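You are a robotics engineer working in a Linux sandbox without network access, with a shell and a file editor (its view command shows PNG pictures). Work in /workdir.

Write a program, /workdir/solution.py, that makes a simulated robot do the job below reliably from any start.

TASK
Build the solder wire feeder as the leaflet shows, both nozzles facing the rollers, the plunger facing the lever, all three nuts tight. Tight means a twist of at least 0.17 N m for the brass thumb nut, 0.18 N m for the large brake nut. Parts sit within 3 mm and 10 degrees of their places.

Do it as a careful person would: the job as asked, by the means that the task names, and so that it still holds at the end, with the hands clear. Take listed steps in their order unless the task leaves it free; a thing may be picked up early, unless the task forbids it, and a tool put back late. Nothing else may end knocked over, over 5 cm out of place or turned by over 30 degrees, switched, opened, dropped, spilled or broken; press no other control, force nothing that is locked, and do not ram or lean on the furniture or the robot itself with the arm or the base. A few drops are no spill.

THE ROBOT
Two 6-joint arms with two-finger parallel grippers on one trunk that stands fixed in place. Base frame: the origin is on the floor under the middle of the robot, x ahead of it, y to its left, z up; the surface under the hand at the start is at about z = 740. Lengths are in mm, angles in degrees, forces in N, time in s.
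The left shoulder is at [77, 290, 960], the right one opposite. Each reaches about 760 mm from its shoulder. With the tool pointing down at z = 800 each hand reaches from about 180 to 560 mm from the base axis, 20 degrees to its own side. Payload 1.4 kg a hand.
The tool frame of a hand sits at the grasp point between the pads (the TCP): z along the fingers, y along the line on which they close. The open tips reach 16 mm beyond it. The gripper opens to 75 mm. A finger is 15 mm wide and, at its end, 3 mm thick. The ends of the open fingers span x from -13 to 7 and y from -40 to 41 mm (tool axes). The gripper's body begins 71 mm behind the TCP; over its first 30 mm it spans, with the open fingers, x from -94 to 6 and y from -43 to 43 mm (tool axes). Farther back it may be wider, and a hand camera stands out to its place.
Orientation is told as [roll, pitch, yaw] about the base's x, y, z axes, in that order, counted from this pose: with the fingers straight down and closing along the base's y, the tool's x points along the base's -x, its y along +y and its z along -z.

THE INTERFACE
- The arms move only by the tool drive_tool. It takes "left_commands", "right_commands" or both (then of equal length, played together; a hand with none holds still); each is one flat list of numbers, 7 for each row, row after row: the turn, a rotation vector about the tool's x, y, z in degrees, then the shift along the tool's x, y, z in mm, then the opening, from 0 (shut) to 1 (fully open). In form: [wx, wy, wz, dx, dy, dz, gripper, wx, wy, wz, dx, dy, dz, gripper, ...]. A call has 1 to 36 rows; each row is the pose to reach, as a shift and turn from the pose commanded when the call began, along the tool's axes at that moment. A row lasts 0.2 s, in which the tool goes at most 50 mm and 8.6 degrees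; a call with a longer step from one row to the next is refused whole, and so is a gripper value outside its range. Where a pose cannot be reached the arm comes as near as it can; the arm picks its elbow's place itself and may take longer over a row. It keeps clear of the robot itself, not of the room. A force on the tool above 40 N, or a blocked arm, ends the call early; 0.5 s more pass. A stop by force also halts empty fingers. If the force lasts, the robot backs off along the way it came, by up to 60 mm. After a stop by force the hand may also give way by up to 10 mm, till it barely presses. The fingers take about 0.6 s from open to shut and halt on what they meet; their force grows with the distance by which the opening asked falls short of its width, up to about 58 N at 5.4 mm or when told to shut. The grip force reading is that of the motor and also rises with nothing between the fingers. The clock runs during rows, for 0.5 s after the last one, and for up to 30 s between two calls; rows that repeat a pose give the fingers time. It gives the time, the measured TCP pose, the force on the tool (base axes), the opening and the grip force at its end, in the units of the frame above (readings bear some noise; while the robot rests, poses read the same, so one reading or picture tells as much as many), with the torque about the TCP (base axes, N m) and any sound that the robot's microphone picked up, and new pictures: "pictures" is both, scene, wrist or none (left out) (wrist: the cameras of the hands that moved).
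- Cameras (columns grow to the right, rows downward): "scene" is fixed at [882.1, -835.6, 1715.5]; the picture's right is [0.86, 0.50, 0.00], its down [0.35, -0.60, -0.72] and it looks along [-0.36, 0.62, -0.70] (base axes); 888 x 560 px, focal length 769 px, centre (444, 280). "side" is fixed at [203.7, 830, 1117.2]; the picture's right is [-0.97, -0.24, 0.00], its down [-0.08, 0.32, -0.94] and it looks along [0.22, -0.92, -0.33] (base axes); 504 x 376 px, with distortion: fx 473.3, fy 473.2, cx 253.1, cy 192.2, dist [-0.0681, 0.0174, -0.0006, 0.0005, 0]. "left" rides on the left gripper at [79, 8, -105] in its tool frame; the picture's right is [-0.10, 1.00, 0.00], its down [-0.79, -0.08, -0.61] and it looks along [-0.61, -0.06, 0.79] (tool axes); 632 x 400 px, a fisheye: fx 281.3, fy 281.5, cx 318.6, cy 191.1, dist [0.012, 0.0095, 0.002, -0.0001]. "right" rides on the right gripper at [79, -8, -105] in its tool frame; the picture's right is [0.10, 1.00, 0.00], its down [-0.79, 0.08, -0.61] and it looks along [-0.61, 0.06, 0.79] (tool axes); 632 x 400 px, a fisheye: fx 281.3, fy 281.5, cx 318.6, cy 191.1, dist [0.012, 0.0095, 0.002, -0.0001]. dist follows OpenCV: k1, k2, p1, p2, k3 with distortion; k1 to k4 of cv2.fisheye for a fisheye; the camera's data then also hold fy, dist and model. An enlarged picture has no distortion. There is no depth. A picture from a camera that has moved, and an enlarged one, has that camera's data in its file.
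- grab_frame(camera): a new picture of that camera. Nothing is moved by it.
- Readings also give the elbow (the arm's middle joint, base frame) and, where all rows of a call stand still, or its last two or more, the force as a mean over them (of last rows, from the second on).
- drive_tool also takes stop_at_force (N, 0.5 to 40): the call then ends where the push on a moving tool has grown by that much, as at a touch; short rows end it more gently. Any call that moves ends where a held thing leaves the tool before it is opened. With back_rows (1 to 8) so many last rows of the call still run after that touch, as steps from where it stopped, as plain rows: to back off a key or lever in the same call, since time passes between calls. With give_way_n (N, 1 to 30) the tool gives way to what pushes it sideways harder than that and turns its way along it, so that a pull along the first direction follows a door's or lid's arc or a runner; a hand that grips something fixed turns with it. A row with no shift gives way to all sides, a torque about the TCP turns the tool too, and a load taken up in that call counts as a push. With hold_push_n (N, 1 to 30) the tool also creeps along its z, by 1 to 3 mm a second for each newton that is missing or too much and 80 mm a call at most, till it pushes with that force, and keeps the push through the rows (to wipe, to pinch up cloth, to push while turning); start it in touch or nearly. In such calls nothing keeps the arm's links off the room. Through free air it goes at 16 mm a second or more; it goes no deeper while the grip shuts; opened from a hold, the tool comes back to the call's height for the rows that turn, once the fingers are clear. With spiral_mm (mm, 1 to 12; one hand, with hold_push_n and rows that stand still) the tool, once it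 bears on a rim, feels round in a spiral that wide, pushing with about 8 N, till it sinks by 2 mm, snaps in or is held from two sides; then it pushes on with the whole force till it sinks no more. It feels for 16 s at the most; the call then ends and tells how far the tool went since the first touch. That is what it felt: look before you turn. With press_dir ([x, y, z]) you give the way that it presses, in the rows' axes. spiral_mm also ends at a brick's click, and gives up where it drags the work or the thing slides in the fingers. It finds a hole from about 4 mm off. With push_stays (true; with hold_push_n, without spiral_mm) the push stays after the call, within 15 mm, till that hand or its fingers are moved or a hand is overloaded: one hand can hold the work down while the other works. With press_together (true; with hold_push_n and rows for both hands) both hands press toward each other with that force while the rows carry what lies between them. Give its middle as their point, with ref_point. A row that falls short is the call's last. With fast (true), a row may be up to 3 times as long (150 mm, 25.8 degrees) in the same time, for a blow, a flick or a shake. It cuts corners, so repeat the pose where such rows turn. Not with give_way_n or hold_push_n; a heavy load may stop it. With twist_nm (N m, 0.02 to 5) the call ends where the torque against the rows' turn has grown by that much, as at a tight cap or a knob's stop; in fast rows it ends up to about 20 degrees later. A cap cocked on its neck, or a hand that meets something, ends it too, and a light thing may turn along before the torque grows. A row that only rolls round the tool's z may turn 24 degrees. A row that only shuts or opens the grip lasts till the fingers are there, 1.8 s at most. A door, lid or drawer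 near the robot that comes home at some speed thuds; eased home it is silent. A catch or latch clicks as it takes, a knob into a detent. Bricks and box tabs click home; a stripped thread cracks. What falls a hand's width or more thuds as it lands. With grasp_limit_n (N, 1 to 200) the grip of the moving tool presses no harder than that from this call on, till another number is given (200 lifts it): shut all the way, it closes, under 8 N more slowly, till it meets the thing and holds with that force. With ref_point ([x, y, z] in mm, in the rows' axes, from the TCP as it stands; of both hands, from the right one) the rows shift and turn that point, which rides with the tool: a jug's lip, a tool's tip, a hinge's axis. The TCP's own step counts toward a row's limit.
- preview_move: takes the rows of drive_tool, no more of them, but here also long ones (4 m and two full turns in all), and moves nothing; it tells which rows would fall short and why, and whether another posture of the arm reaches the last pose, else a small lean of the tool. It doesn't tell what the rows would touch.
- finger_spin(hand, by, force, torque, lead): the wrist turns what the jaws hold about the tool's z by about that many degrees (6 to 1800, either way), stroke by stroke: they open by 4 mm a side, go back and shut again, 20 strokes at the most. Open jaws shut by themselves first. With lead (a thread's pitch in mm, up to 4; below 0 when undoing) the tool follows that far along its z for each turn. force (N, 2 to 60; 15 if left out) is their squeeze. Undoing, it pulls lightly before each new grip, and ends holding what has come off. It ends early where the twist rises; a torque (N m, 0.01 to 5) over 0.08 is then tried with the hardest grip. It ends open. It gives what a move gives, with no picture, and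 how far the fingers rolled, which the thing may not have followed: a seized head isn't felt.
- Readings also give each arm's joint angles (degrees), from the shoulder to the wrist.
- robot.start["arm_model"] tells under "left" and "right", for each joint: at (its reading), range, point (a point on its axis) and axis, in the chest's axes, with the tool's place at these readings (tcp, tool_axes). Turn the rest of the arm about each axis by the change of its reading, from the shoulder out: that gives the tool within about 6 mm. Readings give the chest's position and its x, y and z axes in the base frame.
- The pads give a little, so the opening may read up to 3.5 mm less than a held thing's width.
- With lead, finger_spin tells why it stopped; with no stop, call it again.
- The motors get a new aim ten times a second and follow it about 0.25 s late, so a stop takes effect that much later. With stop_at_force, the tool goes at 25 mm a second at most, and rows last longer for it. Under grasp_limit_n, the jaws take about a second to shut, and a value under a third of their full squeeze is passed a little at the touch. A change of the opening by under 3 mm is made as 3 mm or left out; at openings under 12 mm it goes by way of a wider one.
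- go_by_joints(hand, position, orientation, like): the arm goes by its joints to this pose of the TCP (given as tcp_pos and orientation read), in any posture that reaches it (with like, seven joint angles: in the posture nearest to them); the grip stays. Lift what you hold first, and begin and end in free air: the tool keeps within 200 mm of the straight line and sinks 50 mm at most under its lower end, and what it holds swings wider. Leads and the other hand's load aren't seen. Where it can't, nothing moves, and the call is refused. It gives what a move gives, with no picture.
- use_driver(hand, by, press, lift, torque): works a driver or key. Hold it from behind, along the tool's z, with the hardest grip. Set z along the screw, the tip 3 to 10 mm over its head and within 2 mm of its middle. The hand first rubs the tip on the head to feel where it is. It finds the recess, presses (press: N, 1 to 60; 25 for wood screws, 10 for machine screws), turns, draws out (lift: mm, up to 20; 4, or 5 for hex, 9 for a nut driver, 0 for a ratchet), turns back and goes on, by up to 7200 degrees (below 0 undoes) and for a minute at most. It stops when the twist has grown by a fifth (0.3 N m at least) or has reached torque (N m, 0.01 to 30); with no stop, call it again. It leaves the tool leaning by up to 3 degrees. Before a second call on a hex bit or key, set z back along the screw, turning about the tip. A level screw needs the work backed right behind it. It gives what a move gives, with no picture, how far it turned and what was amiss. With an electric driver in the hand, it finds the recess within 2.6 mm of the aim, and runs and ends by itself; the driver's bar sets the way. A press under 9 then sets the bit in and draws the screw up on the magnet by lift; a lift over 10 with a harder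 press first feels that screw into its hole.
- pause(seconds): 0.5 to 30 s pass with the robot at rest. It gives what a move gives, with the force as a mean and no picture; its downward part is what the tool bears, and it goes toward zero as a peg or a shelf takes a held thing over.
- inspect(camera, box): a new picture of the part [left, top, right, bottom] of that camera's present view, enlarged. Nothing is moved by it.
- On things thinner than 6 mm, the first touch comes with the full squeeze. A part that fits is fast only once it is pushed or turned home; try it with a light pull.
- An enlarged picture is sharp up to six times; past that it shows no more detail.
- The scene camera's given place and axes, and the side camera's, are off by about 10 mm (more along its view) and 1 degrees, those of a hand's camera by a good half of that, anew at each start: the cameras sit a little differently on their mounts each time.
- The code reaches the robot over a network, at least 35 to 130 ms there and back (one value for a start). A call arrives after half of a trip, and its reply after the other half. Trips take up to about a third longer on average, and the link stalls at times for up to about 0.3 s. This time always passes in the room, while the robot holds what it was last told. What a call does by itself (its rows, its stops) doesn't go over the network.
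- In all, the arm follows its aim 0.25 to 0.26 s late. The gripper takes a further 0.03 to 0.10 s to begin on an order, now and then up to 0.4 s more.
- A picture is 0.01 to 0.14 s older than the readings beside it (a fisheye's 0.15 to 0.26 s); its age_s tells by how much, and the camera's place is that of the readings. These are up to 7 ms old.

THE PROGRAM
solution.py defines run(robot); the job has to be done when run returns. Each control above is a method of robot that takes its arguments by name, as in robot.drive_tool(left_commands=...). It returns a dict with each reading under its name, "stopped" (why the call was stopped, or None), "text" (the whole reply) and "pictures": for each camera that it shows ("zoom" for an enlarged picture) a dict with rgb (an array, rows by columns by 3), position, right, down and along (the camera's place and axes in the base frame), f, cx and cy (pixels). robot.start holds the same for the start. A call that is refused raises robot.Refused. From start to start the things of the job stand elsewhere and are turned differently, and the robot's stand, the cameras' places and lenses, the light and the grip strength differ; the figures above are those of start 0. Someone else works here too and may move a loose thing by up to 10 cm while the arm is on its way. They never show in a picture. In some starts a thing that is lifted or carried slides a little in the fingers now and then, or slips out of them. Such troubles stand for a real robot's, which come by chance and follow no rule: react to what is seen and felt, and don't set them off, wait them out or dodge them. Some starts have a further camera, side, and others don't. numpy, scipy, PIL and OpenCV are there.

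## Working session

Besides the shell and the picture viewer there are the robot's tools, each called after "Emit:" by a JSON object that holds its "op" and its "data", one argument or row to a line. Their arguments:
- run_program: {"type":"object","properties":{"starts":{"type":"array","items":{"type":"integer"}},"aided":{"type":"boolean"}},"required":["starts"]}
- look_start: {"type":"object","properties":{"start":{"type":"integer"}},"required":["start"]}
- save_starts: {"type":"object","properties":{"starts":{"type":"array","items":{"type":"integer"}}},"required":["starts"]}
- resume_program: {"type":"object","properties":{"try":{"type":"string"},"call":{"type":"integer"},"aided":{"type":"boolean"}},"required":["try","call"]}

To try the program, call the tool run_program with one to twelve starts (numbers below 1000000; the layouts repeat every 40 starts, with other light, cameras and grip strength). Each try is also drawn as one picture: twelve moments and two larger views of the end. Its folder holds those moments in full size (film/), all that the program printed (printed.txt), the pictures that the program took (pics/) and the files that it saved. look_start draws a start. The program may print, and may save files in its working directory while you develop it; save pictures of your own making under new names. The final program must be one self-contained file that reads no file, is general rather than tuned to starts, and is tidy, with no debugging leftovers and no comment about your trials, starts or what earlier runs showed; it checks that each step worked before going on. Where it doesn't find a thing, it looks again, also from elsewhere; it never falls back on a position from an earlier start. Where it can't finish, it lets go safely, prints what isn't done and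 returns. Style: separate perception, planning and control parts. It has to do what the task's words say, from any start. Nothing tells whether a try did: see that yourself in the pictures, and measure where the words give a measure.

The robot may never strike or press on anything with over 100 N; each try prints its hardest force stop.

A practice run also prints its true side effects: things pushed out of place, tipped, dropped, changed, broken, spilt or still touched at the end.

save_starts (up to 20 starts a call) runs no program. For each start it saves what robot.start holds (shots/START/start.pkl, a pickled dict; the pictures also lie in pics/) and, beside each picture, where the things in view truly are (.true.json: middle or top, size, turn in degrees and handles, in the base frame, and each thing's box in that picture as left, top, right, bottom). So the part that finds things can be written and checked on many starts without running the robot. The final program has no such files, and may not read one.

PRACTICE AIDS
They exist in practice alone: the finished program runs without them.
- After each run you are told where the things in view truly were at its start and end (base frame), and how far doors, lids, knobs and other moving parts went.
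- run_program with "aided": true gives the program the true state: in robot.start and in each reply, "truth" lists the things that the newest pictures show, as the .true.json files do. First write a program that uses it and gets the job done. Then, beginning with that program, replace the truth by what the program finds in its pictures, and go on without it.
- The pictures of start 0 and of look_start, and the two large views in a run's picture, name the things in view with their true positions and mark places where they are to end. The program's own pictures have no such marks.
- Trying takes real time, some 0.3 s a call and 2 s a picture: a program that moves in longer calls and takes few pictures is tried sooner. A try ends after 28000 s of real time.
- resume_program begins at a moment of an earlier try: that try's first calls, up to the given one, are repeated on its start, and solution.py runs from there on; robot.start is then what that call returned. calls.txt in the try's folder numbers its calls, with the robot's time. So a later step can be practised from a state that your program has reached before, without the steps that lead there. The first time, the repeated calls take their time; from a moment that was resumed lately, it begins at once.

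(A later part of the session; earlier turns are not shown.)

Emit:
{"op": "run_program", "data": {
  "starts": [801,802,807,813,814,815,817,818,819,820,822,824]
}}

```text
start 801: the program ran to its end; ended at 1270 s after 713 calls; force stops 0; side effects: none; picture: runs/040_start801/film.png
truly, at the start (base frame, mm): feeder housing middle [343.0, 85.0, 787.0], turned 169.0 degrees; drive roller middle [410.0, -190.0, 751.0], turned -60.0 degrees; pinch lever middle [528.0, -162.0, 756.0], turned -60.0 degrees; pinch roller middle [440.0, -242.0, 751.0], turned -60.0 degrees; spring block middle [584.0, -263.0, 754.0], turned -60.0 degrees; wire guide middle [467.0, -163.0, 755.0], turned 30.0 degrees; wire guide middle [502.0, -224.0, 755.0], turned 30.0 degrees; spacer sleeve middle [470.0, -294.0, 757.0], turned -60.0 degrees; spacer sleeve middle [493.0, -333.0, 757.0], turned -60.0 degrees; amber roller cover middle [595.0, 34.0, 754.0], turned -113.0 degrees; brake disc middle [499.0, 365.0, 748.0], turned -96.0 degrees; small solder spool middle [605.0, 422.0, 760.0], turned -96.0 degrees; pressure collar middle [492.0, 295.0, 749.0], turned -96.0 degrees; brass thumb nut middle [597.0, 340.0, 751.0], turned 84.0 degrees; brass thumb nut middle [591.0, 280.0, 751.0], turned 84.0 degrees; large brake nut middle [506.0, 435.0, 751.0], turned 84.0 degrees
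truly, at the end (base frame, mm): feeder housing middle [343.0, 85.0, 787.0], turned 169.0 degrees; drive roller middle [306.0, 106.0, 789.0], turned -11.0 degrees; pinch lever middle [301.0, 78.0, 786.0], turned -11.0 degrees; pinch roller middle [301.0, 78.0, 789.0], turned 10.0 degrees; spring block middle [334.0, 54.0, 784.0], turned 169.0 degrees; wire guide middle [332.0, 87.0, 785.0], turned 169.0 degrees; wire guide middle [275.0, 98.0, 785.0], turned -11.0 degrees; spacer sleeve middle [369.0, 98.0, 787.0], turned -10.0 degrees; spacer sleeve middle [235.0, 88.0, 787.0], turned 10.0 degrees; amber roller cover middle [303.0, 93.0, 803.0], turned -11.0 degrees; brake disc middle [426.0, 49.0, 778.0], turned -147.0 degrees; small solder spool middle [425.0, 50.0, 799.0], turned -146.0 degrees; pressure collar middle [426.0, 49.0, 820.0], turned -136.0 degrees; brass thumb nut middle [370.0, 98.0, 813.0], turned 15.0 degrees; brass thumb nut middle [235.0, 87.0, 813.0], turned 6.0 degrees; large brake nut middle [425.0, 49.0, 832.0], turned 8.0 degrees
Setback: the spring block does not lie as expected.
Setback: the wire guide is not where it was.
The feeder is built and its three nuts are tight.

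start 802: the program ran to its end; ended at 1529 s after 767 calls; force stops 0; side effects: none; picture: runs/040_start802/film.png
truly, at the start (base frame, mm): feeder housing middle [506.0, -28.0, 787.0], turned 67.0 degrees; drive roller middle [424.0, -256.0, 751.0], turned -107.0 degrees; pinch lever middle [525.0, -323.0, 756.0], turned -107.0 degrees; pinch roller middle [407.0, -313.0, 751.0], turned -107.0 degrees; spring block middle [488.0, -433.0, 754.0], turned -107.0 degrees; wire guide middle [483.0, -279.0, 755.0], turned -17.0 degrees; wire guide middle [462.0, -346.0, 755.0], turned -17.0 degrees; spacer sleeve middle [389.0, -370.0, 757.0], turned -107.0 degrees; spacer sleeve middle [376.0, -413.0, 757.0], turned -107.0 degrees; amber roller cover middle [671.0, -69.0, 754.0], turned -85.0 degrees; brake disc middle [517.0, 322.0, 748.0], turned -92.0 degrees; small solder spool middle [620.0, 386.0, 760.0], turned -92.0 degrees; pressure collar middle [514.0, 252.0, 749.0], turned -92.0 degrees; brass thumb nut middle [616.0, 303.0, 751.0], turned 88.0 degrees; brass thumb nut middle [614.0, 243.0, 751.0], turned 88.0 degrees; large brake nut middle [520.0, 392.0, 751.0], turned 88.0 degrees
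truly, at the end (base frame, mm): feeder housing middle [505.0, -27.0, 787.0], turned 66.0 degrees; drive roller middle [534.0, 4.0, 789.0], turned -114.0 degrees; pinch lever middle [508.0, 16.0, 786.0], turned -114.0 degrees; pinch roller middle [508.0, 16.0, 789.0], turned -111.0 degrees; spring block middle [476.0, -12.0, 784.0], turned 66.0 degrees; wire guide middle [509.0, -17.0, 785.0], turned 66.0 degrees; wire guide middle [532.0, 36.0, 785.0], turned -113.0 degrees; spacer sleeve middle [512.0, -56.0, 787.0], turned -74.0 degrees; spacer sleeve middle [531.0, 77.0, 787.0], turned -63.0 degrees; amber roller cover middle [522.0, 11.0, 803.0], turned -114.0 degrees; brake disc middle [451.0, -100.0, 778.0], turned -137.0 degrees; small solder spool middle [451.0, -100.0, 799.0], turned -147.0 degrees; pressure collar middle [451.0, -100.0, 820.0], turned -128.0 degrees; brass thumb nut middle [531.0, 77.0, 813.0], turned 32.0 degrees; brass thumb nut middle [511.0, -56.0, 813.0], turned 22.0 degrees; large brake nut middle [451.0, -99.0, 832.0], turned -7.0 degrees
The feeder is built and its three nuts are tight.

start 807: the program ran to its end; ended at 1709 s after 822 calls; force stops 0; side effects: none; picture: runs/040_start807/film.png
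truly, at the start (base frame, mm): feeder housing middle [494.0, 27.0, 787.0], turned 24.0 degrees; drive roller middle [487.0, -215.0, 751.0], turned -53.0 degrees; pinch lever middle [601.0, -174.0, 756.0], turned -53.0 degrees; pinch roller middle [523.0, -263.0, 751.0], turned -53.0 degrees; spring block middle [668.0, -267.0, 754.0], turned -53.0 degrees; wire guide middle [541.0, -181.0, 755.0], turned 37.0 degrees; wire guide middle [583.0, -237.0, 755.0], turned 37.0 degrees; spacer sleeve middle [559.0, -311.0, 757.0], turned -53.0 degrees; spacer sleeve middle [587.0, -347.0, 757.0], turned -53.0 degrees; amber roller cover middle [689.0, 94.0, 754.0], turned -100.0 degrees; brake disc middle [473.0, 341.0, 748.0], turned -64.0 degrees; small solder spool middle [533.0, 446.0, 760.0], turned -64.0 degrees; pressure collar middle [504.0, 278.0, 749.0], turned -64.0 degrees; brass thumb nut middle [570.0, 372.0, 751.0], turned 116.0 degrees; brass thumb nut middle [596.0, 318.0, 751.0], turned 116.0 degrees; large brake nut middle [442.0, 404.0, 751.0], turned 116.0 degrees
truly, at the end (base frame, mm): feeder housing middle [495.0, 27.0, 787.0], turned 24.0 degrees; drive roller middle [537.0, 31.0, 789.0], turned -66.0 degrees; pinch lever middle [526.0, 56.0, 786.0], turned 24.0 degrees; pinch roller middle [526.0, 56.0, 789.0], turned -19.0 degrees; spring block middle [484.0, 57.0, 784.0], turned 24.0 degrees; wire guide middle [505.0, 32.0, 785.0], turned 24.0 degrees; wire guide middle [558.0, 55.0, 785.0], turned -156.0 degrees; spacer sleeve middle [481.0, 1.0, 787.0], turned -19.0 degrees; spacer sleeve middle [585.0, 87.0, 787.0], turned -24.0 degrees; amber roller cover middle [532.0, 43.0, 803.0], turned 24.0 degrees; brake disc middle [407.0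, 10.0, 778.0], turned -109.0 degrees; small solder spool middle [406.0, 10.0, 799.0], turned -116.0 degrees; pressure collar middle [406.0, 10.0, 820.0], turned -98.0 degrees; brass thumb nut middle [584.0, 87.0, 813.0], turned 58.0 degrees; brass thumb nut middle [480.0, 1.0, 813.0], turned 51.0 degrees; large brake nut middle [406.0, 9.0, 832.0], turned 31.0 degrees
Setback: the spring block is not where it was.
The feeder is built and its three nuts are tight.

start 813: the program ran to its end; ended at 1197 s after 716 calls; force stops 0; side effects: none; picture: runs/040_start813/film.png
truly, at the start (base frame, mm): feeder housing middle [334.0, -68.0, 787.0], turned 26.0 degrees; drive roller middle [360.0, -281.0, 751.0], turned -104.0 degrees; pinch lever middle [464.0, -344.0, 756.0], turned -104.0 degrees; pinch roller middle [345.0, -339.0, 751.0], turned -104.0 degrees; spring block middle [433.0, -455.0, 754.0], turned -104.0 degrees; wire guide middle [420.0, -302.0, 755.0], turned -14.0 degrees; wire guide middle [402.0, -369.0, 755.0], turned -14.0 degrees; spacer sleeve middle [330.0, -397.0, 757.0], turned -104.0 degrees; spacer sleeve middle [319.0, -441.0, 757.0], turned -104.0 degrees; amber roller cover middle [581.0, -175.0, 754.0], turned -98.0 degrees; brake disc middle [304.0, 211.0, 748.0], turned -65.0 degrees; small solder spool middle [365.0, 315.0, 760.0], turned -65.0 degrees; pressure collar middle [334.0, 148.0, 749.0], turned -65.0 degrees; brass thumb nut middle [401.0, 240.0, 751.0], turned 115.0 degrees; brass thumb nut middle [426.0, 186.0, 751.0], turned 115.0 degrees; large brake nut middle [274.0, 274.0, 751.0], turned 115.0 degrees
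truly, at the end (base frame, mm): feeder housing middle [334.0, -67.0, 787.0], turned 25.0 degrees; drive roller middle [376.0, -63.0, 789.0], turned -64.0 degrees; pinch lever middle [364.0, -37.0, 786.0], turned 26.0 degrees; pinch roller middle [364.0, -37.0, 789.0], turned -1.0 degrees; spring block middle [321.0, -37.0, 784.0], turned 26.0 degrees; wire guide middle [344.0, -62.0, 785.0], turned 25.0 degrees; wire guide middle [396.0, -38.0, 785.0], turned -154.0 degrees; spacer sleeve middle [320.0, -94.0, 787.0], turned -48.0 degrees; spacer sleeve middle [422.0, -5.0, 787.0], turned -38.0 degrees; amber roller cover middle [371.0, -50.0, 803.0], turned -155.0 degrees; brake disc middle [246.0, -87.0, 778.0], turned -119.0 degrees; small solder spool middle [246.0, -87.0, 799.0], turned -139.0 degrees; pressure collar middle [246.0, -86.0, 820.0], turned -108.0 degrees; brass thumb nut middle [422.0, -5.0, 813.0], turned 70.0 degrees; brass thumb nut middle [320.0, -94.0, 813.0], turned 40.0 degrees; large brake nut middle [246.0, -87.0, 832.0], turned 66.0 degrees
Setback: the wire guide does not lie as expected.
Setback: the brass nut is not where it was.
The feeder is built and its three nuts are tight.

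start 814: the program ran to its end; ended at 1112 s after 674 calls; force stops 0; side effects: none; picture: runs/040_start814/film.png
truly, at the start (base frame, mm): feeder housing middle [358.0, -58.0, 787.0], turned 124.0 degrees; drive roller middle [395.0, -288.0, 751.0], turned -108.0 degrees; pinch lever middle [494.0, -357.0, 756.0], turned -108.0 degrees; pinch roller middle [376.0, -345.0, 751.0], turned -108.0 degrees; spring block middle [457.0, -466.0, 754.0], turned -108.0 degrees; wire guide middle [453.0, -313.0, 755.0], turned -18.0 degrees; wire guide middle [432.0, -379.0, 755.0], turned -18.0 degrees; spacer sleeve middle [358.0, -403.0, 757.0], turned -108.0 degrees; spacer sleeve middle [344.0, -445.0, 757.0], turned -108.0 degrees; amber roller cover middle [564.0, -126.0, 754.0], turned -96.0 degrees; brake disc middle [506.0, 266.0, 748.0], turned -97.0 degrees; small solder spool middle [614.0, 321.0, 760.0], turned -97.0 degrees; pressure collar middle [497.0, 197.0, 749.0], turned -97.0 degrees; brass thumb nut middle [603.0, 238.0, 751.0], turned 83.0 degrees; brass thumb nut middle [595.0, 179.0, 751.0], turned 83.0 degrees; large brake nut middle [515.0, 335.0, 751.0], turned 83.0 degrees
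truly, at the end (base frame, mm): feeder housing middle [358.0, -58.0, 787.0], turned 124.0 degrees; drive roller middle [347.0, -17.0, 789.0], turned -56.0 degrees; pinch lever middle [324.0, -34.0, 786.0], turned -55.0 degrees; pinch roller middle [324.0, -33.0, 789.0], turned -64.0 degrees; spring block middle [331.0, -75.0, 784.0], turned 124.0 degrees; wire guide middle [319.0, -2.0, 785.0], turned -56.0 degrees; wire guide middle [352.0, -50.0, 785.0], turned 125.0 degrees; spacer sleeve middle [284.0, 20.0, 787.0], turned -32.0 degrees; spacer sleeve middle [386.0, -68.0, 787.0], turned -43.0 degrees; amber roller cover middle [335.0, -25.0, 803.0], turned -56.0 degrees; brake disc middle [391.0, -142.0, 778.0], turned -125.0 degrees; small solder spool middle [392.0, -143.0, 799.0], turned -153.0 degrees; pressure collar middle [391.0, -143.0, 820.0], turned -133.0 degrees; brass thumb nut middle [387.0, -68.0, 813.0], turned 17.0 degrees; brass thumb nut middle [283.0, 19.0, 813.0], turned 5.0 degrees; large brake nut middle [391.0, -142.0, 832.0], turned -12.0 degrees
Setback: the brake disc is not where it was.
The feeder is built and its three nuts are tight.

start 815: the program crashed; ended at 600 s after 372 calls; force stops 0; side effects: none; picture: runs/040_start815/film.png
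truly, at the start (base frame, mm): feeder housing middle [372.0, 17.0, 787.0], turned -31.0 degrees; drive roller middle [318.0, -217.0, 751.0], turned -106.0 degrees; pinch lever middle [420.0, -282.0, 756.0], turned -106.0 degrees; pinch roller middle [302.0, -274.0, 751.0], turned -106.0 degrees; spring block middle [386.0, -392.0, 754.0], turned -106.0 degrees; wire guide middle [378.0, -239.0, 755.0], turned -16.0 degrees; wire guide middle [358.0, -306.0, 755.0], turned -16.0 degrees; spacer sleeve middle [285.0, -332.0, 757.0], turned -106.0 degrees; spacer sleeve middle [273.0, -375.0, 757.0], turned -106.0 degrees; amber roller cover middle [563.0, -44.0, 754.0], turned -80.0 degrees; brake disc middle [343.0, 347.0, 748.0], turned -114.0 degrees; small solder spool middle [462.0, 369.0, 760.0], turned -114.0 degrees; pressure collar middle [315.0, 283.0, 749.0], turned -114.0 degrees; brass thumb nut middle [429.0, 293.0, 751.0], turned 66.0 degrees; brass thumb nut middle [405.0, 238.0, 751.0], turned 66.0 degrees; large brake nut middle [371.0, 411.0, 751.0], turned 66.0 degrees
truly, at the end (base frame, mm): feeder housing middle [372.0, 17.0, 787.0], turned -31.0 degrees; drive roller middle [399.0, -16.0, 789.0], turned -121.0 degrees; pinch lever middle [414.0, 9.0, 786.0], turned -31.0 degrees; pinch roller middle [414.0, 9.0, 789.0], turned -69.0 degrees; spring block middle [390.0, 44.0, 784.0], turned -31.0 degrees; wire guide middle [431.0, -18.0, 785.0], turned 148.0 degrees; wire guide middle [381.0, 12.0, 785.0], turned -31.0 degrees; spacer sleeve middle [342.0, 14.0, 787.0], turned -18.0 degrees; spacer sleeve middle [472.0, -22.0, 787.0], turned -16.0 degrees; amber roller cover middle [419.0, -14.0, 800.0], turned -53.0 degrees; brake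 disc middle [343.0, 347.0, 748.0], turned -114.0 degrees; small solder spool middle [462.0, 369.0, 760.0], turned -114.0 degrees; pressure collar middle [315.0, 283.0, 749.0], turned -114.0 degrees; brass thumb nut middle [429.0, 293.0, 751.0], turned 66.0 degrees; brass thumb nut middle [405.0, 238.0, 751.0], turned 66.0 degrees; large brake nut middle [371.0, 411.0, 751.0], turned 66.0 degrees
Setback: the pinch lever does not lie as expected.
Setback: the cover has slipped.
Setback: the cover is not where it was.
Traceback (most recent call last):
  File "solution.py", line 2023, in run
    fitter.fit(step)
    ~~~~~~~~~~^^^^^^
  File "solution.py", line 2007, in fit
    self.persist(lambda: self.advance(thing, step), 20)
    ~~~~~~~~~~~~^^^^^^^^^^^^^^^^^^^^^^^^^^^^^^^^^^^^^^^
  File "solution.py", line 1998, in persist
    done, self.interrupted = action(), False
                             ~~~~~~^^
  File "solution.py", line 2007, in <lambda>
    self.persist(lambda: self.advance(thing, step), 20)
                         ~~~~~~~~~~~~^^^^^^^^^^^^^
  File "solution.py", line 1968, in advance
    self.carry(thing, step)
    ~~~~~~~~~~^^^^^^^^^^^^^
  File "solution.py", line 1941, in carry
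    pull = plan_pull(world, terrain, thing, step) if thing.kind is COVER else None
           ~~~~~~~~~^^^^^^^^^^^^^^^^^^^^^^^^^^^^^
  File "solution.py", line 1355, in plan_pull
    tools = hook_poses(arm, before, after - before)
  File "solution.py", line 1338, in hook_poses
    tool[:3, 3] = edge - (*points[(points @ way).argmax(), :2], level)
                                  ~~~~~~~~~~~~~~~~~~~~~^^
ValueError: attempt to get argmax of an empty sequence

start 817: the program ran to its end; ended at 1280 s after 704 calls; force stops 0; side effects: none; picture: runs/040_start817/film.png
truly, at the start (base frame, mm): feeder housing middle [474.0, 30.0, 787.0], turned -74.0 degrees; drive roller middle [575.0, -215.0, 751.0], turned -92.0 degrees; pinch lever middle [689.0, -255.0, 756.0], turned -92.0 degrees; pinch roller middle [572.0, -275.0, 751.0], turned -92.0 degrees; spring block middle [682.0, -370.0, 754.0], turned -92.0 degrees; wire guide middle [637.0, -223.0, 755.0], turned -2.0 degrees; wire guide middle [634.0, -293.0, 755.0], turned -2.0 degrees; spacer sleeve middle [570.0, -335.0, 757.0], turned -92.0 degrees; spacer sleeve middle [568.0, -380.0, 757.0], turned -92.0 degrees; amber roller cover middle [637.0, 2.0, 754.0], turned -78.0 degrees; brake disc middle [421.0, 343.0, 748.0], turned -103.0 degrees; small solder spool middle [533.0, 388.0, 760.0], turned -103.0 degrees; pressure collar middle [405.0, 275.0, 749.0], turned -103.0 degrees; brass thumb nut middle [515.0, 307.0, 751.0], turned 77.0 degrees; brass thumb nut middle [502.0, 248.0, 751.0], turned 77.0 degrees; large brake nut middle [436.0, 411.0, 751.0], turned 77.0 degrees
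truly, at the end (base frame, mm): feeder housing middle [474.0, 31.0, 787.0], turned -74.0 degrees; drive roller middle [472.0, -11.0, 789.0], turned -74.0 degrees; pinch lever middle [499.0, -3.0, 786.0], turned -73.0 degrees; pinch roller middle [499.0, -4.0, 789.0], turned -57.0 degrees; spring block middle [506.0, 38.0, 784.0], turned -74.0 degrees; wire guide middle [493.0, -36.0, 785.0], turned 107.0 degrees; wire guide middle [477.0, 20.0, 785.0], turned -74.0 degrees; spacer sleeve middle [521.0, -66.0, 787.0], turned -57.0 degrees; spacer sleeve middle [450.0, 48.0, 787.0], turned -35.0 degrees; amber roller cover middle [485.0, -9.0, 803.0], turned -74.0 degrees; brake disc middle [468.0, 121.0, 778.0], turned -136.0 degrees; small solder spool middle [468.0, 120.0, 799.0], turned -138.0 degrees; pressure collar middle [468.0, 120.0, 820.0], turned -126.0 degrees; brass thumb nut middle [450.0, 49.0, 813.0], turned 13.0 degrees; brass thumb nut middle [521.0, -66.0, 813.0], turned 24.0 degrees; large brake nut middle [469.0, 121.0, 832.0], turned 4.0 degrees
Setback: the drive roller is not where it was.
The feeder is built and its three nuts are tight.

start 818: the program ran to its end; ended at 1351 s after 791 calls; force stops 0; side effects: none; picture: runs/040_start818/film.png
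truly, at the start (base frame, mm): feeder housing middle [419.0, 123.0, 787.0], turned 143.0 degrees; drive roller middle [375.0, -133.0, 751.0], turned -89.0 degrees; pinch lever middle [491.0, -165.0, 756.0], turned -89.0 degrees; pinch roller middle [376.0, -193.0, 751.0], turned -89.0 degrees; spring block middle [492.0, -280.0, 754.0], turned -89.0 degrees; wire guide middle [438.0, -136.0, 755.0], turned 1.0 degrees; wire guide middle [439.0, -206.0, 755.0], turned 1.0 degrees; spacer sleeve middle [378.0, -253.0, 757.0], turned -89.0 degrees; spacer sleeve middle [379.0, -298.0, 757.0], turned -89.0 degrees; amber roller cover middle [605.0, 58.0, 754.0], turned -85.0 degrees; brake disc middle [456.0, 400.0, 748.0], turned -79.0 degrees; small solder spool middle [541.0, 486.0, 760.0], turned -79.0 degrees; pressure collar middle [469.0, 331.0, 749.0], turned -79.0 degrees; brass thumb nut middle [557.0, 404.0, 751.0], turned 101.0 degrees; brass thumb nut middle [568.0, 345.0, 751.0], turned 101.0 degrees; large brake nut middle [443.0, 469.0, 751.0], turned 101.0 degrees
truly, at the end (base frame, mm): feeder housing middle [419.0, 121.0, 787.0], turned 143.0 degrees; drive roller middle [395.0, 157.0, 789.0], turned -36.0 degrees; pinch lever middle [378.0, 134.0, 786.0], turned -37.0 degrees; pinch roller middle [379.0, 134.0, 789.0], turned -46.0 degrees; spring block middle [399.0, 97.0, 784.0], turned 143.0 degrees; wire guide middle [410.0, 128.0, 785.0], turned 144.0 degrees; wire guide middle [364.0, 163.0, 785.0], turned -36.0 degrees; spacer sleeve middle [324.0, 171.0, 787.0], turned -36.0 degrees; spacer sleeve middle [450.0, 122.0, 787.0], turned -46.0 degrees; amber roller cover middle [387.0, 146.0, 803.0], turned -37.0 degrees; brake disc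 middle [479.0, 54.0, 778.0], turned -126.0 degrees; small solder spool middle [479.0, 53.0, 799.0], turned -135.0 degrees; pressure collar middle [478.0, 54.0, 820.0], turned -116.0 degrees; brass thumb nut middle [323.0, 170.0, 813.0], turned 37.0 degrees; brass thumb nut middle [449.0, 122.0, 813.0], turned 48.0 degrees; large brake nut middle [478.0, 53.0, 832.0], turned 19.0 degrees
Setback: the spring block is not where it was.
The feeder is built and its three nuts are tight.

start 819: the program ran to its end; ended at 1137 s after 681 calls; force stops 0; side effects: none; picture: runs/040_start819/film.png
truly, at the start (base frame, mm): feeder housing middle [362.0, 40.0, 787.0], turned 58.0 degrees; drive roller middle [335.0, -171.0, 751.0], turned -95.0 degrees; pinch lever middle [447.0, -215.0, 756.0], turned -95.0 degrees; pinch roller middle [330.0, -230.0, 751.0], turned -95.0 degrees; spring block middle [435.0, -330.0, 754.0], turned -95.0 degrees; wire guide middle [397.0, -181.0, 755.0], turned -5.0 degrees; wire guide middle [391.0, -251.0, 755.0], turned -5.0 degrees; spacer sleeve middle [325.0, -290.0, 757.0], turned -95.0 degrees; spacer sleeve middle [321.0, -335.0, 757.0], turned -95.0 degrees; amber roller cover middle [594.0, 97.0, 754.0], turned -78.0 degrees; brake disc middle [415.0, 322.0, 748.0], turned -90.0 degrees; small solder spool middle [515.0, 390.0, 760.0], turned -90.0 degrees; pressure collar middle [416.0, 252.0, 749.0], turned -90.0 degrees; brass thumb nut middle [516.0, 307.0, 751.0], turned 90.0 degrees; brass thumb nut middle [516.0, 247.0, 751.0], turned 90.0 degrees; large brake nut middle [415.0, 392.0, 751.0], turned 90.0 degrees
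truly, at the end (base frame, mm): feeder housing middle [362.0, 40.0, 787.0], turned 58.0 degrees; drive roller middle [396.0, 66.0, 789.0], turned -32.0 degrees; pinch lever middle [371.0, 81.0, 786.0], turned 58.0 degrees; pinch roller middle [372.0, 82.0, 789.0], turned -124.0 degrees; spring block middle [336.0, 59.0, 784.0], turned 58.0 degrees; wire guide middle [399.0, 98.0, 785.0], turned -120.0 degrees; wire guide middle [368.0, 49.0, 785.0], turned 58.0 degrees; spacer sleeve middle [365.0, 10.0, 787.0], turned -56.0 degrees; spacer sleeve middle [404.0, 139.0, 787.0], turned -5.0 degrees; amber roller cover middle [384.0, 74.0, 803.0], turned -123.0 degrees; brake disc middle [298.0, -23.0, 778.0], turned -150.0 degrees; small solder spool middle [298.0, -24.0, 799.0], turned -150.0 degrees; pressure collar middle [298.0, -24.0, 820.0], turned -130.0 degrees; brass thumb nut middle [364.0, 10.0, 813.0], turned 18.0 degrees; brass thumb nut middle [403.0, 139.0, 813.0], turned 50.0 degrees; large brake nut middle [298.0, -24.0, 832.0], turned -6.0 degrees
Setback: the pinch lever is not where it was.
The feeder is built and its three nuts are tight.

start 820: the program ran to its end; ended at 1303 s after 724 calls; force stops 0; side effects: none; picture: runs/040_start820/film.png
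truly, at the start (base frame, mm): feeder housing middle [425.0, -8.0, 787.0], turned 146.0 degrees; drive roller middle [545.0, -218.0, 751.0], turned -87.0 degrees; pinch lever middle [663.0, -247.0, 756.0], turned -87.0 degrees; pinch roller middle [548.0, -278.0, 751.0], turned -87.0 degrees; spring block middle [666.0, -362.0, 754.0], turned -87.0 degrees; wire guide middle [608.0, -220.0, 755.0], turned 3.0 degrees; wire guide middle [612.0, -290.0, 755.0], turned 3.0 degrees; spacer sleeve middle [551.0, -338.0, 757.0], turned -87.0 degrees; spacer sleeve middle [553.0, -383.0, 757.0], turned -87.0 degrees; amber roller cover middle [617.0, -68.0, 754.0], turned -96.0 degrees; brake disc middle [445.0, 327.0, 748.0], turned -91.0 degrees; small solder spool middle [547.0, 393.0, 760.0], turned -91.0 degrees; pressure collar middle [444.0, 257.0, 749.0], turned -91.0 degrees; brass thumb nut middle [545.0, 310.0, 751.0], turned 89.0 degrees; brass thumb nut middle [544.0, 250.0, 751.0], turned 89.0 degrees; large brake nut middle [447.0, 397.0, 751.0], turned 89.0 degrees
truly, at the end (base frame, mm): feeder housing middle [426.0, -8.0, 787.0], turned 145.0 degrees; drive roller middle [401.0, 26.0, 789.0], turned -34.0 degrees; pinch lever middle [385.0, 3.0, 786.0], turned -34.0 degrees; pinch roller middle [385.0, 3.0, 789.0], turned -31.0 degrees; spring block middle [406.0, -34.0, 784.0], turned 145.0 degrees; wire guide middle [416.0, -2.0, 785.0], turned 147.0 degrees; wire guide middle [368.0, 31.0, 785.0], turned -34.0 degrees; spacer sleeve middle [455.0, -7.0, 787.0], turned -49.0 degrees; spacer sleeve middle [328.0, 37.0, 787.0], turned -20.0 degrees; amber roller cover middle [391.0, 16.0, 803.0], turned 146.0 degrees; brake disc middle [487.0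, -74.0, 778.0], turned -106.0 degrees; small solder spool middle [487.0, -75.0, 799.0], turned -145.0 degrees; pressure collar middle [487.0, -75.0, 820.0], turned -125.0 degrees; brass thumb nut middle [456.0, -7.0, 813.0], turned 27.0 degrees; brass thumb nut middle [328.0, 37.0, 813.0], turned 26.0 degrees; large brake nut middle [487.0, -74.0, 832.0], turned -15.0 degrees
Setback: no hand can take the spring block where it lies.
Setback: the spring block is not where it was.
The feeder is built and its three nuts are tight.

start 822: the program ran to its end; ended at 1390 s after 716 calls; force stops 0; side effects: none; picture: runs/040_start822/film.png
truly, at the start (base frame, mm): feeder housing middle [433.0, 69.0, 787.0], turned -172.0 degrees; drive roller middle [384.0, -182.0, 751.0], turned -77.0 degrees; pinch lever middle [505.0, -190.0, 756.0], turned -77.0 degrees; pinch roller middle [397.0, -240.0, 751.0], turned -77.0 degrees; spring block middle [528.0, -303.0, 754.0], turned -77.0 degrees; wire guide middle [446.0, -173.0, 755.0], turned 13.0 degrees; wire guide middle [462.0, -241.0, 755.0], turned 13.0 degrees; spacer sleeve middle [411.0, -299.0, 757.0], turned -77.0 degrees; spacer sleeve middle [421.0, -343.0, 757.0], turned -77.0 degrees; amber roller cover middle [656.0, -76.0, 754.0], turned -73.0 degrees; brake disc middle [477.0, 354.0, 748.0], turned -68.0 degrees; small solder spool middle [544.0, 454.0, 760.0], turned -68.0 degrees; pressure collar middle [503.0, 289.0, 749.0], turned -68.0 degrees; brass thumb nut middle [575.0, 377.0, 751.0], turned 112.0 degrees; brass thumb nut middle [597.0, 321.0, 751.0], turned 112.0 degrees; large brake nut middle [451.0, 419.0, 751.0], turned 112.0 degrees
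truly, at the end (base frame, mm): feeder housing middle [434.0, 69.0, 787.0], turned -172.0 degrees; drive roller middle [393.0, 78.0, 789.0], turned -82.0 degrees; pinch lever middle [397.0, 49.0, 786.0], turned 8.0 degrees; pinch roller middle [397.0, 49.0, 789.0], turned 0.0 degrees; spring block middle [437.0, 37.0, 784.0], turned -172.0 degrees; wire guide middle [423.0, 67.0, 785.0], turned -172.0 degrees; wire guide middle [366.0, 59.0, 785.0], turned 8.0 degrees; spacer sleeve middle [332.0, 37.0, 787.0], turned -29.0 degrees; spacer sleeve middle [456.0, 91.0, 787.0], turned -30.0 degrees; amber roller cover middle [394.0, 64.0, 803.0], turned -172.0 degrees; brake disc middle [524.0, 62.0, 778.0], turned -122.0 degrees; small solder spool middle [524.0, 62.0, 799.0], turned -111.0 degrees; pressure collar middle [524.0, 62.0, 820.0], turned -92.0 degrees; brass thumb nut middle [455.0, 90.0, 813.0], turned 50.0 degrees; brass thumb nut middle [332.0, 37.0, 813.0], turned 38.0 degrees; large brake nut middle [524.0, 62.0, 832.0], turned 40.0 degrees
The feeder is built and its three nuts are tight.

start 824: the program ran to its end; ended at 1246 s after 699 calls; force stops 0; side effects: none; picture: runs/040_start824/film.png
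truly, at the start (base frame, mm): feeder housing middle [418.0, -49.0, 787.0], turned 160.0 degrees; drive roller middle [421.0, -268.0, 751.0], turned -99.0 degrees; pinch lever middle [529.0, -321.0, 756.0], turned -99.0 degrees; pinch roller middle [411.0, -327.0, 751.0], turned -99.0 degrees; spring block middle [508.0, -434.0, 754.0], turned -99.0 degrees; wire guide middle [482.0, -283.0, 755.0], turned -9.0 degrees; wire guide middle [471.0, -352.0, 755.0], turned -9.0 degrees; spacer sleeve middle [401.0, -386.0, 757.0], turned -99.0 degrees; spacer sleeve middle [394.0, -431.0, 757.0], turned -99.0 degrees; amber roller cover middle [605.0, -92.0, 754.0], turned -85.0 degrees; brake disc middle [405.0, 212.0, 748.0], turned -85.0 degrees; small solder spool middle [498.0, 289.0, 760.0], turned -85.0 degrees; pressure collar middle [412.0, 142.0, 749.0], turned -85.0 degrees; brass thumb nut middle [506.0, 206.0, 751.0], turned 95.0 degrees; brass thumb nut middle [512.0, 146.0, 751.0], turned 95.0 degrees; large brake nut middle [399.0, 282.0, 751.0], turned 95.0 degrees
truly, at the end (base frame, mm): feeder housing middle [419.0, -49.0, 787.0], turned 160.0 degrees; drive roller middle [386.0, -22.0, 789.0], turned -20.0 degrees; pinch lever middle [377.0, -48.0, 786.0], turned -20.0 degrees; pinch roller middle [377.0, -48.0, 789.0], turned -40.0 degrees; spring block middle [405.0, -78.0, 784.0], turned 160.0 degrees; wire guide middle [354.0, -25.0, 785.0], turned -20.0 degrees; wire guide middle [409.0, -45.0, 785.0], turned 160.0 degrees; spacer sleeve middle [313.0, -29.0, 787.0], turned -40.0 degrees; spacer sleeve middle [448.0, -40.0, 787.0], turned -39.0 degrees; amber roller cover middle [381.0, -34.0, 803.0], turned 160.0 degrees; brake disc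 middle [495.0, -98.0, 778.0], turned -125.0 degrees; small solder spool middle [495.0, -98.0, 799.0], turned -115.0 degrees; pressure collar middle [495.0, -98.0, 820.0], turned -105.0 degrees; brass thumb nut middle [447.0, -40.0, 813.0], turned 35.0 degrees; brass thumb nut middle [313.0, -29.0, 813.0], turned 34.0 degrees; large brake nut middle [494.0, -98.0, 832.0], turned 29.0 degrees
Setback: the spool is not where it was.
The feeder is built and its three nuts are tight.
```

```bash
cd /workdir; ls; ls runs/040_start815; cat runs/040_start815/printed.txt | tail -40; wc -l src/*
```

```text
dev
pics
runs
shots
solution.py
src
src_024
src_025
src_028
src_032
src_035
src_038
src_040
start0
calls.txt
film
film.png
pics
printed.txt
solution.py
Setback: the pinch lever does not lie as expected.
Setback: the cover has slipped.
Setback: the cover is not where it was.
Traceback (most recent call last):
  File "solution.py", line 2023, in run
    fitter.fit(step)
    ~~~~~~~~~~^^^^^^
  File "solution.py", line 2007, in fit
    self.persist(lambda: self.advance(thing, step), 20)
    ~~~~~~~~~~~~^^^^^^^^^^^^^^^^^^^^^^^^^^^^^^^^^^^^^^^
  File "solution.py", line 1998, in persist
    done, self.interrupted = action(), False
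                             ~~~~~~^^
  File "solution.py", line 2007, in <lambda>
    self.persist(lambda: self.advance(thing, step), 20)
                         ~~~~~~~~~~~~^^^^^^^^^^^^^
  File "solution.py", line 1968, in advance
    self.carry(thing, step)
    ~~~~~~~~~~^^^^^^^^^^^^^
  File "solution.py", line 1941, in carry
    pull = plan_pull(world, terrain, thing, step) if thing.kind is COVER else None
           ~~~~~~~~~^^^^^^^^^^^^^^^^^^^^^^^^^^^^^
  File "solution.py", line 1355, in plan_pull
    tools = hook_poses(arm, before, after - before)
  File "solution.py", line 1338, in hook_poses
    tool[:3, 3] = edge - (*points[(points @ way).argmax(), :2], level)
                                  ~~~~~~~~~~~~~~~~~~~~~^^
ValueError: attempt to get argmax of an empty sequence
   239 src/a_geometry.py
   174 src/b_models.py
    70 src/c_kinematics.py
   287 src/d_edges.py
   277 src/e_world.py
   362 src/f_planning.py
   195 src/g_arm.py
   436 src/h_skills.py
  2040 total
```

```bash
cd /workdir; cat src/e_world.py
```

```text
# =============================================================================
# Perception: where the things are, and how the arms' readings err
# =============================================================================

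class Thing:
    """One thing on the table, and what has become of it."""

    def __init__(self, kind, slot):
        self.kind = kind
        self.shape = kind.shape     # the housing's grows with the parts that are done
        self.slot = slot            # of its x, y, z and yaw in the world's state
        self.lie = np.eye(4)        # how it is tilted, after that yaw
        self.seat = None            # its pose on the housing, once it is fitted
        self.known = self.moved = self.done = False
        self.carries = Counter()    # how often each arm and grip has been tried to carry it,
        self.strokes = Counter()    # and to screw it down
        self.pulls = Counter()      # how often each arm has set out to draw it nearer

    def lose(self):
        self.known, self.moved, self.seat = False, True, None

    @property
    def may_have_fallen(self):
        return self.moved and len(self.kind.falls) > 0


def identify(picture, thing, place, doubt, blockers):
    """The best fit of a thing over a place on the floor, and that one of its kind's lies which it has."""
    kind, found = thing.kind, []
    yaws = {360: (0, 180), 90: range(0, 90, 18)}.get(kind.symmetry, (0,))
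    lies, tries = kind.lies[:1], 300 if kind in (BASE, COVER) else 30
    if thing.may_have_fallen:
        lies, yaws, tries = kind.lies, range(0, 360, 18), 12
    for lie in lies:
        fit = locate(picture, thing.shape, place @ rot_z(np.array(yaws)) @ lie, carried(doubt, lie), blockers, tries)
        found.append((fit if found else right_way_round(picture, kind, fit, blockers, 0), lie))
    best = max(found, key=lambda item: item[0].evidence)
    return best if best[0].evidence > 1.1 * found[0][0].evidence else found[0]


class World:
    """A Kalman filter over the things' places and each arm's joint offsets and camera mount."""

    ARM_SPREAD = (0.8, 0.8, 0.8, 2.5, 2.5, 2.5, 3, 3, 6, 0.5, 0.5, 0.5)     # six joints, then the mount's twist

    def __init__(self, arms):
        kinds = [BASE, TRAY, TRAY] + [step.kind for step in LEAFLET]
        self.arms = arms
        self.things = [Thing(kind, 12 * len(arms) + 4 * k + np.arange(4)) for k, kind in enumerate(kinds)]
        self.housing, self.trays, self.parts = self.things[0], self.things[1:3], self.things[3:]
        self.covariance = np.diag(np.square(self.ARM_SPREAD * len(arms) + (0.0,) * 4 * len(kinds)))
        self.state = np.zeros(len(self.covariance))
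        for k, arm in enumerate(arms):
            arm.errors = self.state[12 * k:12 * k + 12]
        self.cover, self.cover_rests = self.things[kinds.index(COVER)], None
        self.ground = np.stack(np.meshgrid(*[np.arange(*span, 5.0) for span in WORKSPACE], TABLE), -1)[:, :, 0]
        self.bare = np.zeros(self.ground.shape[:2], bool)

    def pose(self, thing, state=None):
        if thing.seat is not None:
            return self.pose(self.housing, state) @ thing.seat
        x, y, z, yaw = (self.state if state is None else state)[thing.slot]
        return shift(x, y, z) @ rot_z(yaw) @ thing.lie

    def put(self, thing, pose, across, up, yaw):
        """Set a thing's place anew, with its spread."""
        thing.known, thing.seat = True, None
        thing.lie = inv(levelled(pose)) @ pose if tilt_of(pose) > 4 else np.eye(4)
        self.state[thing.slot] = *pose[:3, 3], yaw_of(pose)
        self.covariance[thing.slot] = self.covariance[:, thing.slot] = 0
        self.loosen(thing, across, up, yaw)

    def loosen(self, thing, across, up, yaw):
        self.covariance[thing.slot, thing.slot] += np.square([across, across, up, yaw])

    def finish(self, thing):
        thing.done = True
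        self.housing.shape = self.housing.shape.joined(thing.shape, thing.seat)

    def standing(self):
        return [thing for thing in self.things
                if thing.known and not thing.done and all(arm.held is not thing for arm in self.arms)]

    def blockers(self, arm, subject, housing=None):
        """All that can hide the subject from the arm's camera; housing is its pose there, if just seen."""
        view, tool = inv(arm.camera), inv(arm.mount)
        housing = view @ self.pose(self.housing) if housing is None else housing
        found = gripper_blockers(tool, arm.opening, 0.6 if subject is arm.held else 1.2) + [(BEAM, view, 5)]
        if arm.held not in (None, subject):
            found.append((arm.held.shape, tool @ arm.grasp, 1.5))
        for thing in self.standing():
            if thing is not subject and thing.kind is not TRAY:
                pose = housing if thing is self.housing else view @ self.pose(thing)
                found.append((thing.shape, pose, 1.5 if subject is self.housing else -0.7))
        return found

    def _expect(self, predict):
        """A pose that follows from the state, its slopes and its covariance."""
        guess = predict(self.state)
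        slopes = to_twist(inv(guess) @ [predict(self.state + step) for step in 0.01 * np.eye(len(self.state))]).T / 0.01
        return guess, slopes, slopes @ self.covariance @ slopes.T

    def _learn(self, predict, fit, noise):
        """Correct the state by a fit of a pose that follows from it."""
        guess, slopes, spread = self._expect(predict)
        gain = self.covariance @ slopes.T @ inv(np.eye(6) + fit.information @ (spread + noise))
        self.state += gain @ (fit.information @ to_twist(inv(guess) @ fit.pose) + fit.pull)
        self.covariance -= gain @ fit.information @ slopes @ self.covariance
        self.covariance = (self.covariance + self.covariance.T) / 2 + 1e-4 * np.eye(len(self.state))
        if self.cover.known and not self.cover.moved:
            self.cover_rests = self.pose(self.cover)

    def _seen_by(self, arm, thing):
        return lambda state: inv(arm.camera_with(state[12 * self.arms.index(arm):][:12])) @ self.pose(thing, state)

    def _noise(self, thing, pose):
        own = spread_of(0.6, 0.6, 0.15, 0.15) if thing is self.housing else spread_of(1.2, 1.2, 1.0, 1.0)
        return own + carried(spread_of(0.2, 0.004 * norm(pose[:3, 3]), 0.1, 0.1), pose)

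    def sight_fingers(self, arm):
        """Learn from the fingers' outline how the camera sits on the hand."""
        def predict(state):
            return inv(arm.given_mount @ from_twist(state[12 * self.arms.index(arm):][6:12]))

        shape = finger_outline(arm.opening)
        guess, _, spread = self._expect(predict)
        fit = locate(arm.look(apply(guess, shape.points)), shape, [guess], 1.5 * spread, tries=300)
        if fit.support > 0.7:
            self._learn(predict, fit, spread_of(0.1, 0.1, 0.1, 0.1))
        return fit.support > 0.7

    def sight_housing(self, arm):
        """Look at the housing where it is expected. Gives its pose as this arm sees it now, or None.

        If it is not just there, it may have been moved; failing that, the arm's calibration may be wrong.
        Where a held part hides nearly all of it, the latest sight has to do.
        """
        housing, picture, fit, covariance = self.housing, None, None, None
        predict, joints = self._seen_by(arm, housing), 12 * self.arms.index(arm) + np.arange(6)
        blockers = self.blockers(arm, housing)
        for across, yaw, bend, tries in ((0.2, 0.1, 0, 8), (6, 4, 0, 200), (0, 0, 2, 1000)):
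            self.loosen(housing, across, 0, yaw)
            self.covariance[joints, joints] += bend ** 2
            guess, _, spread = self._expect(predict)
            picture, noise = picture or arm.look(apply(guess, housing.shape.points), 22), self._noise(housing, guess)
            other = locate(picture, housing.shape, [guess], 2 * (spread + noise), blockers, tries)
            if fit is None or other.support > max(fit.support + 0.05, 0.6) and other.count > 40:
                fit, covariance = other, self.covariance.copy()
            if fit.support > 0.72:
                break
        self.covariance = covariance
        if fit.support < 0.6 or fit.count < 25:
            hidden = arm.held and len(Outline(picture, housing.shape, guess, blockers)) < 70
            note("HIDDEN", bool(hidden))
            return self.pose(housing) if hidden else None
        self._learn(predict, fit, noise)
        return arm.camera @ fit.pose

    def sight(self, arm, part):
        """Look at a loose part where it is expected. Gives its pose as this arm sees it now, or None."""
        predict, blockers, fit = self._seen_by(arm, part), self.blockers(arm, part), None
        self.loosen(part, 1, 0, 2)
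        guess, _, spread = self._expect(predict)
        picture, noise = arm.look(apply(guess, part.shape.points), 22), self._noise(part, guess)
        for widening, tries in (((0, 0, 0, 0), 20), ((7, 1, 0, 17), 150), ((9, 4, 9, 14), 2000)):
            doubt = 2 * (spread + noise) + carried(spread_of(*widening), part.lie)
            other = locate(picture, part.shape, [guess], doubt, blockers, tries)
            if tilt_of(part.lie) < 20:
                other = right_way_round(picture, part.kind, other, blockers, 12)
            if fit is None or other.support > fit.support + 0.04 and other.evidence > fit.evidence:
                fit = other
            if fit.support > 0.84:
                break
        if fit.support < 0.66 or fit.count < 40:
            return None
        seen, expected = arm.camera @ fit.pose, self.pose(part)
        if tilt_of(seen @ inv(expected)) < 5:
            seen = levelled(seen, expected)
        if norm(to_twist(inv(expected) @ seen)) > 5:
            self.put(part, seen, 10, 3, 10)
        self._learn(predict, fit, noise)
        return seen

    def sight_held(self, arm, doubt):
        """Measure how the held part sits in the fingers. Tells whether it is there, as far as can be seen."""
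        shape, guess, blockers = arm.held.shape, inv(arm.mount) @ arm.grasp, self.blockers(arm, arm.held)
        picture = arm.look(apply(guess, shape.points), 28)
        if len(Outline(picture, shape, guess, blockers)) < 60:
            return arm.opening > 2
        for spread, tries in ((doubt, 12), ((4, 0.7, 4, 2, 12, 3), 200)):
            middle = shift(*-apply(arm.grasp, (0, 0, arm.held.kind.top))) @ arm.grasp
            spread = carried(np.diag(np.square(spread)), middle) + spread_of(0, 0, 0, spread[4])
            fit = locate(picture, shape, [guess], spread, blockers, tries)
            if fit.support > (0.7 if tries < 100 else 0.55) and fit.count > 35:
                spin = 0 if arm.held.kind.symmetry else yaw_of(inv(guess) @ fit.pose)
                arm.grasp = arm.mount @ fit.pose @ rot_z(-spin)
                return True
        return False

    def sight_seated(self, arm, thing, seat, rise=3.0):
        """A part's pose on the housing, looked for at its seat and above it; None if it is not there."""
        housing = self.sight_housing(arm)
        if housing is None:
            return None
        housing, shape = inv(arm.camera) @ housing, thing.kind.shape
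        guesses = [housing @ seat @ shift(z=z) for z in np.arange(0, rise, 4.0)]
        picture = arm.look(np.vstack([apply(guess, shape.points) for guess in guesses]), 14)
        blockers = self.blockers(arm, thing, housing)
        fit = locate(picture, shape, guesses, spread_of(0.7, 2, 1.5, 2), blockers, 25)
        fit = right_way_round(picture, thing.kind, fit, blockers, 15)
        return inv(housing) @ fit.pose if fit.support > 0.55 and fit.count > 30 else None

    def discover(self, arm, picture, wanted):
        """Search a picture for the wanted things, and check each find in a closer one."""
        for kind, fallen in dict.fromkeys((thing.kind, thing.may_have_fallen) for thing in wanted):
            missing = [thing for thing in wanted if (thing.kind, thing.may_have_fallen) == (kind, fallen)]
            for place in self._candidates(arm, picture, missing[0]):
                if self._is_vacant(kind, place) and self._confirm(arm, picture, missing[-1], place):
                    missing.pop()
                if not missing:
                    break

    def _candidates(self, arm, picture, thing):
        """Places where the picture may show a thing. One that may have fallen is looked for on the deck, too."""
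        kind, view = thing.kind, inv(arm.camera)
        floor = shift(z={BASE: DECK, TRAY: TABLE, COVER: COVER_RESTS}.get(kind, TRAY_FLOOR))
        if not thing.may_have_fallen:
            yield from (floor @ place for place in scan(picture, kind, view @ floor))
            return
        tiles, blockers, deck = lattice(*WORKSPACE, TILE)[:, 0], self.blockers(arm, thing), shift(z=DECK)
        yield from (floor @ place for place in scan_fallen(picture, kind, view @ floor, tiles, blockers))
        places = scan_fallen(picture, kind, view @ deck, tiles[self._over_housing(tiles, 0.7 * TILE)], blockers)
        yield from (deck @ place for place in places if self._over_housing(place[:3, 3]))

    def _over_housing(self, points, margin=0.0):
        return (np.abs(apply(inv(self.pose(self.housing)), points)) < HOUSING.points.max(0) + margin)[..., :2].all(-1)

    def _is_vacant(self, kind, place):
        rivals = [other for other in (self.trays if kind is TRAY else self.parts) if other.known]
        return all(norm((self.pose(other) - place)[:2, 3]) > (150 if kind is TRAY else 13) for other in rivals)

    def _confirm(self, arm, picture, thing, place):
        """Tell whether a thing is at a place; if so, note how it lies."""
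        kind, predict, blockers = thing.kind, self._seen_by(arm, thing), self.blockers(arm, thing)
        up = {BASE: 0.3, TRAY: 0.3, COVER: 6}.get(kind, 2)
        self.put(thing, place, 2 if thing.may_have_fallen else 8, up, 5)
        thing.known = False
        guess, _, spread = self._expect(predict)
        noise, may_lean = self._noise(thing, guess), kind is COVER and thing.moved
        doubt = 1.5 * (spread + noise) + spread_of(0, 0, 9 * may_lean, 0)
        fit, lie = identify(picture, thing, guess, doubt, blockers)
        if fit.support < 0.5:
            return False
        closer = arm.look(apply(fit.pose, thing.shape.points), 12)
        fit, lie = identify(closer, thing, fit.pose @ inv(lie), doubt / 2, blockers)
        spots = closer.project(apply(fit.pose, [(*spot, z) for spot in kind.spots for z in (kind.top, kind.top / 2)]))
        whole = len(Outline(closer, thing.shape, fit.pose))
        if (fit.support < (0.77 if kind is TRAY else 0.68) or fit.count < max(0.5 * whole, 55 if thing.moved else 30)
                or not closer.has_colour(spots, kind.colour).any()):
            return False
        seen = arm.camera @ fit.pose
        note("found", kind.name, seen[:3, 3], seen[2, :3], fit.support, fit.count, whole)
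        self.put(thing, seen if may_lean else shift(*place[:3, 3]) @ rot_z(yaw_of(seen @ inv(lie))) @ lie, 100, up, 30)
        self._learn(predict, fit, 4 * noise)
        return True

    def map_ground(self, arm, picture):
        """Note where the picture shows the table's own colour."""
        pixels = picture.project(apply(inv(arm.camera), self.ground))
        shown = picture.shows(pixels)
        for thing in self.standing():
            local = apply(inv(self.pose(thing)), self.ground)[..., :2]
            shown &= (np.abs(local) > thing.kind.shape.points[:, :2].max(0)).any(-1)
        if shown.any():
            colours = picture.colours(pixels) + 1
            tint = colours / colours.sum(-1, keepdims=True)
            self.bare |= shown & (norm(tint - np.median(tint[shown], axis=0), axis=-1) < 0.045)
```

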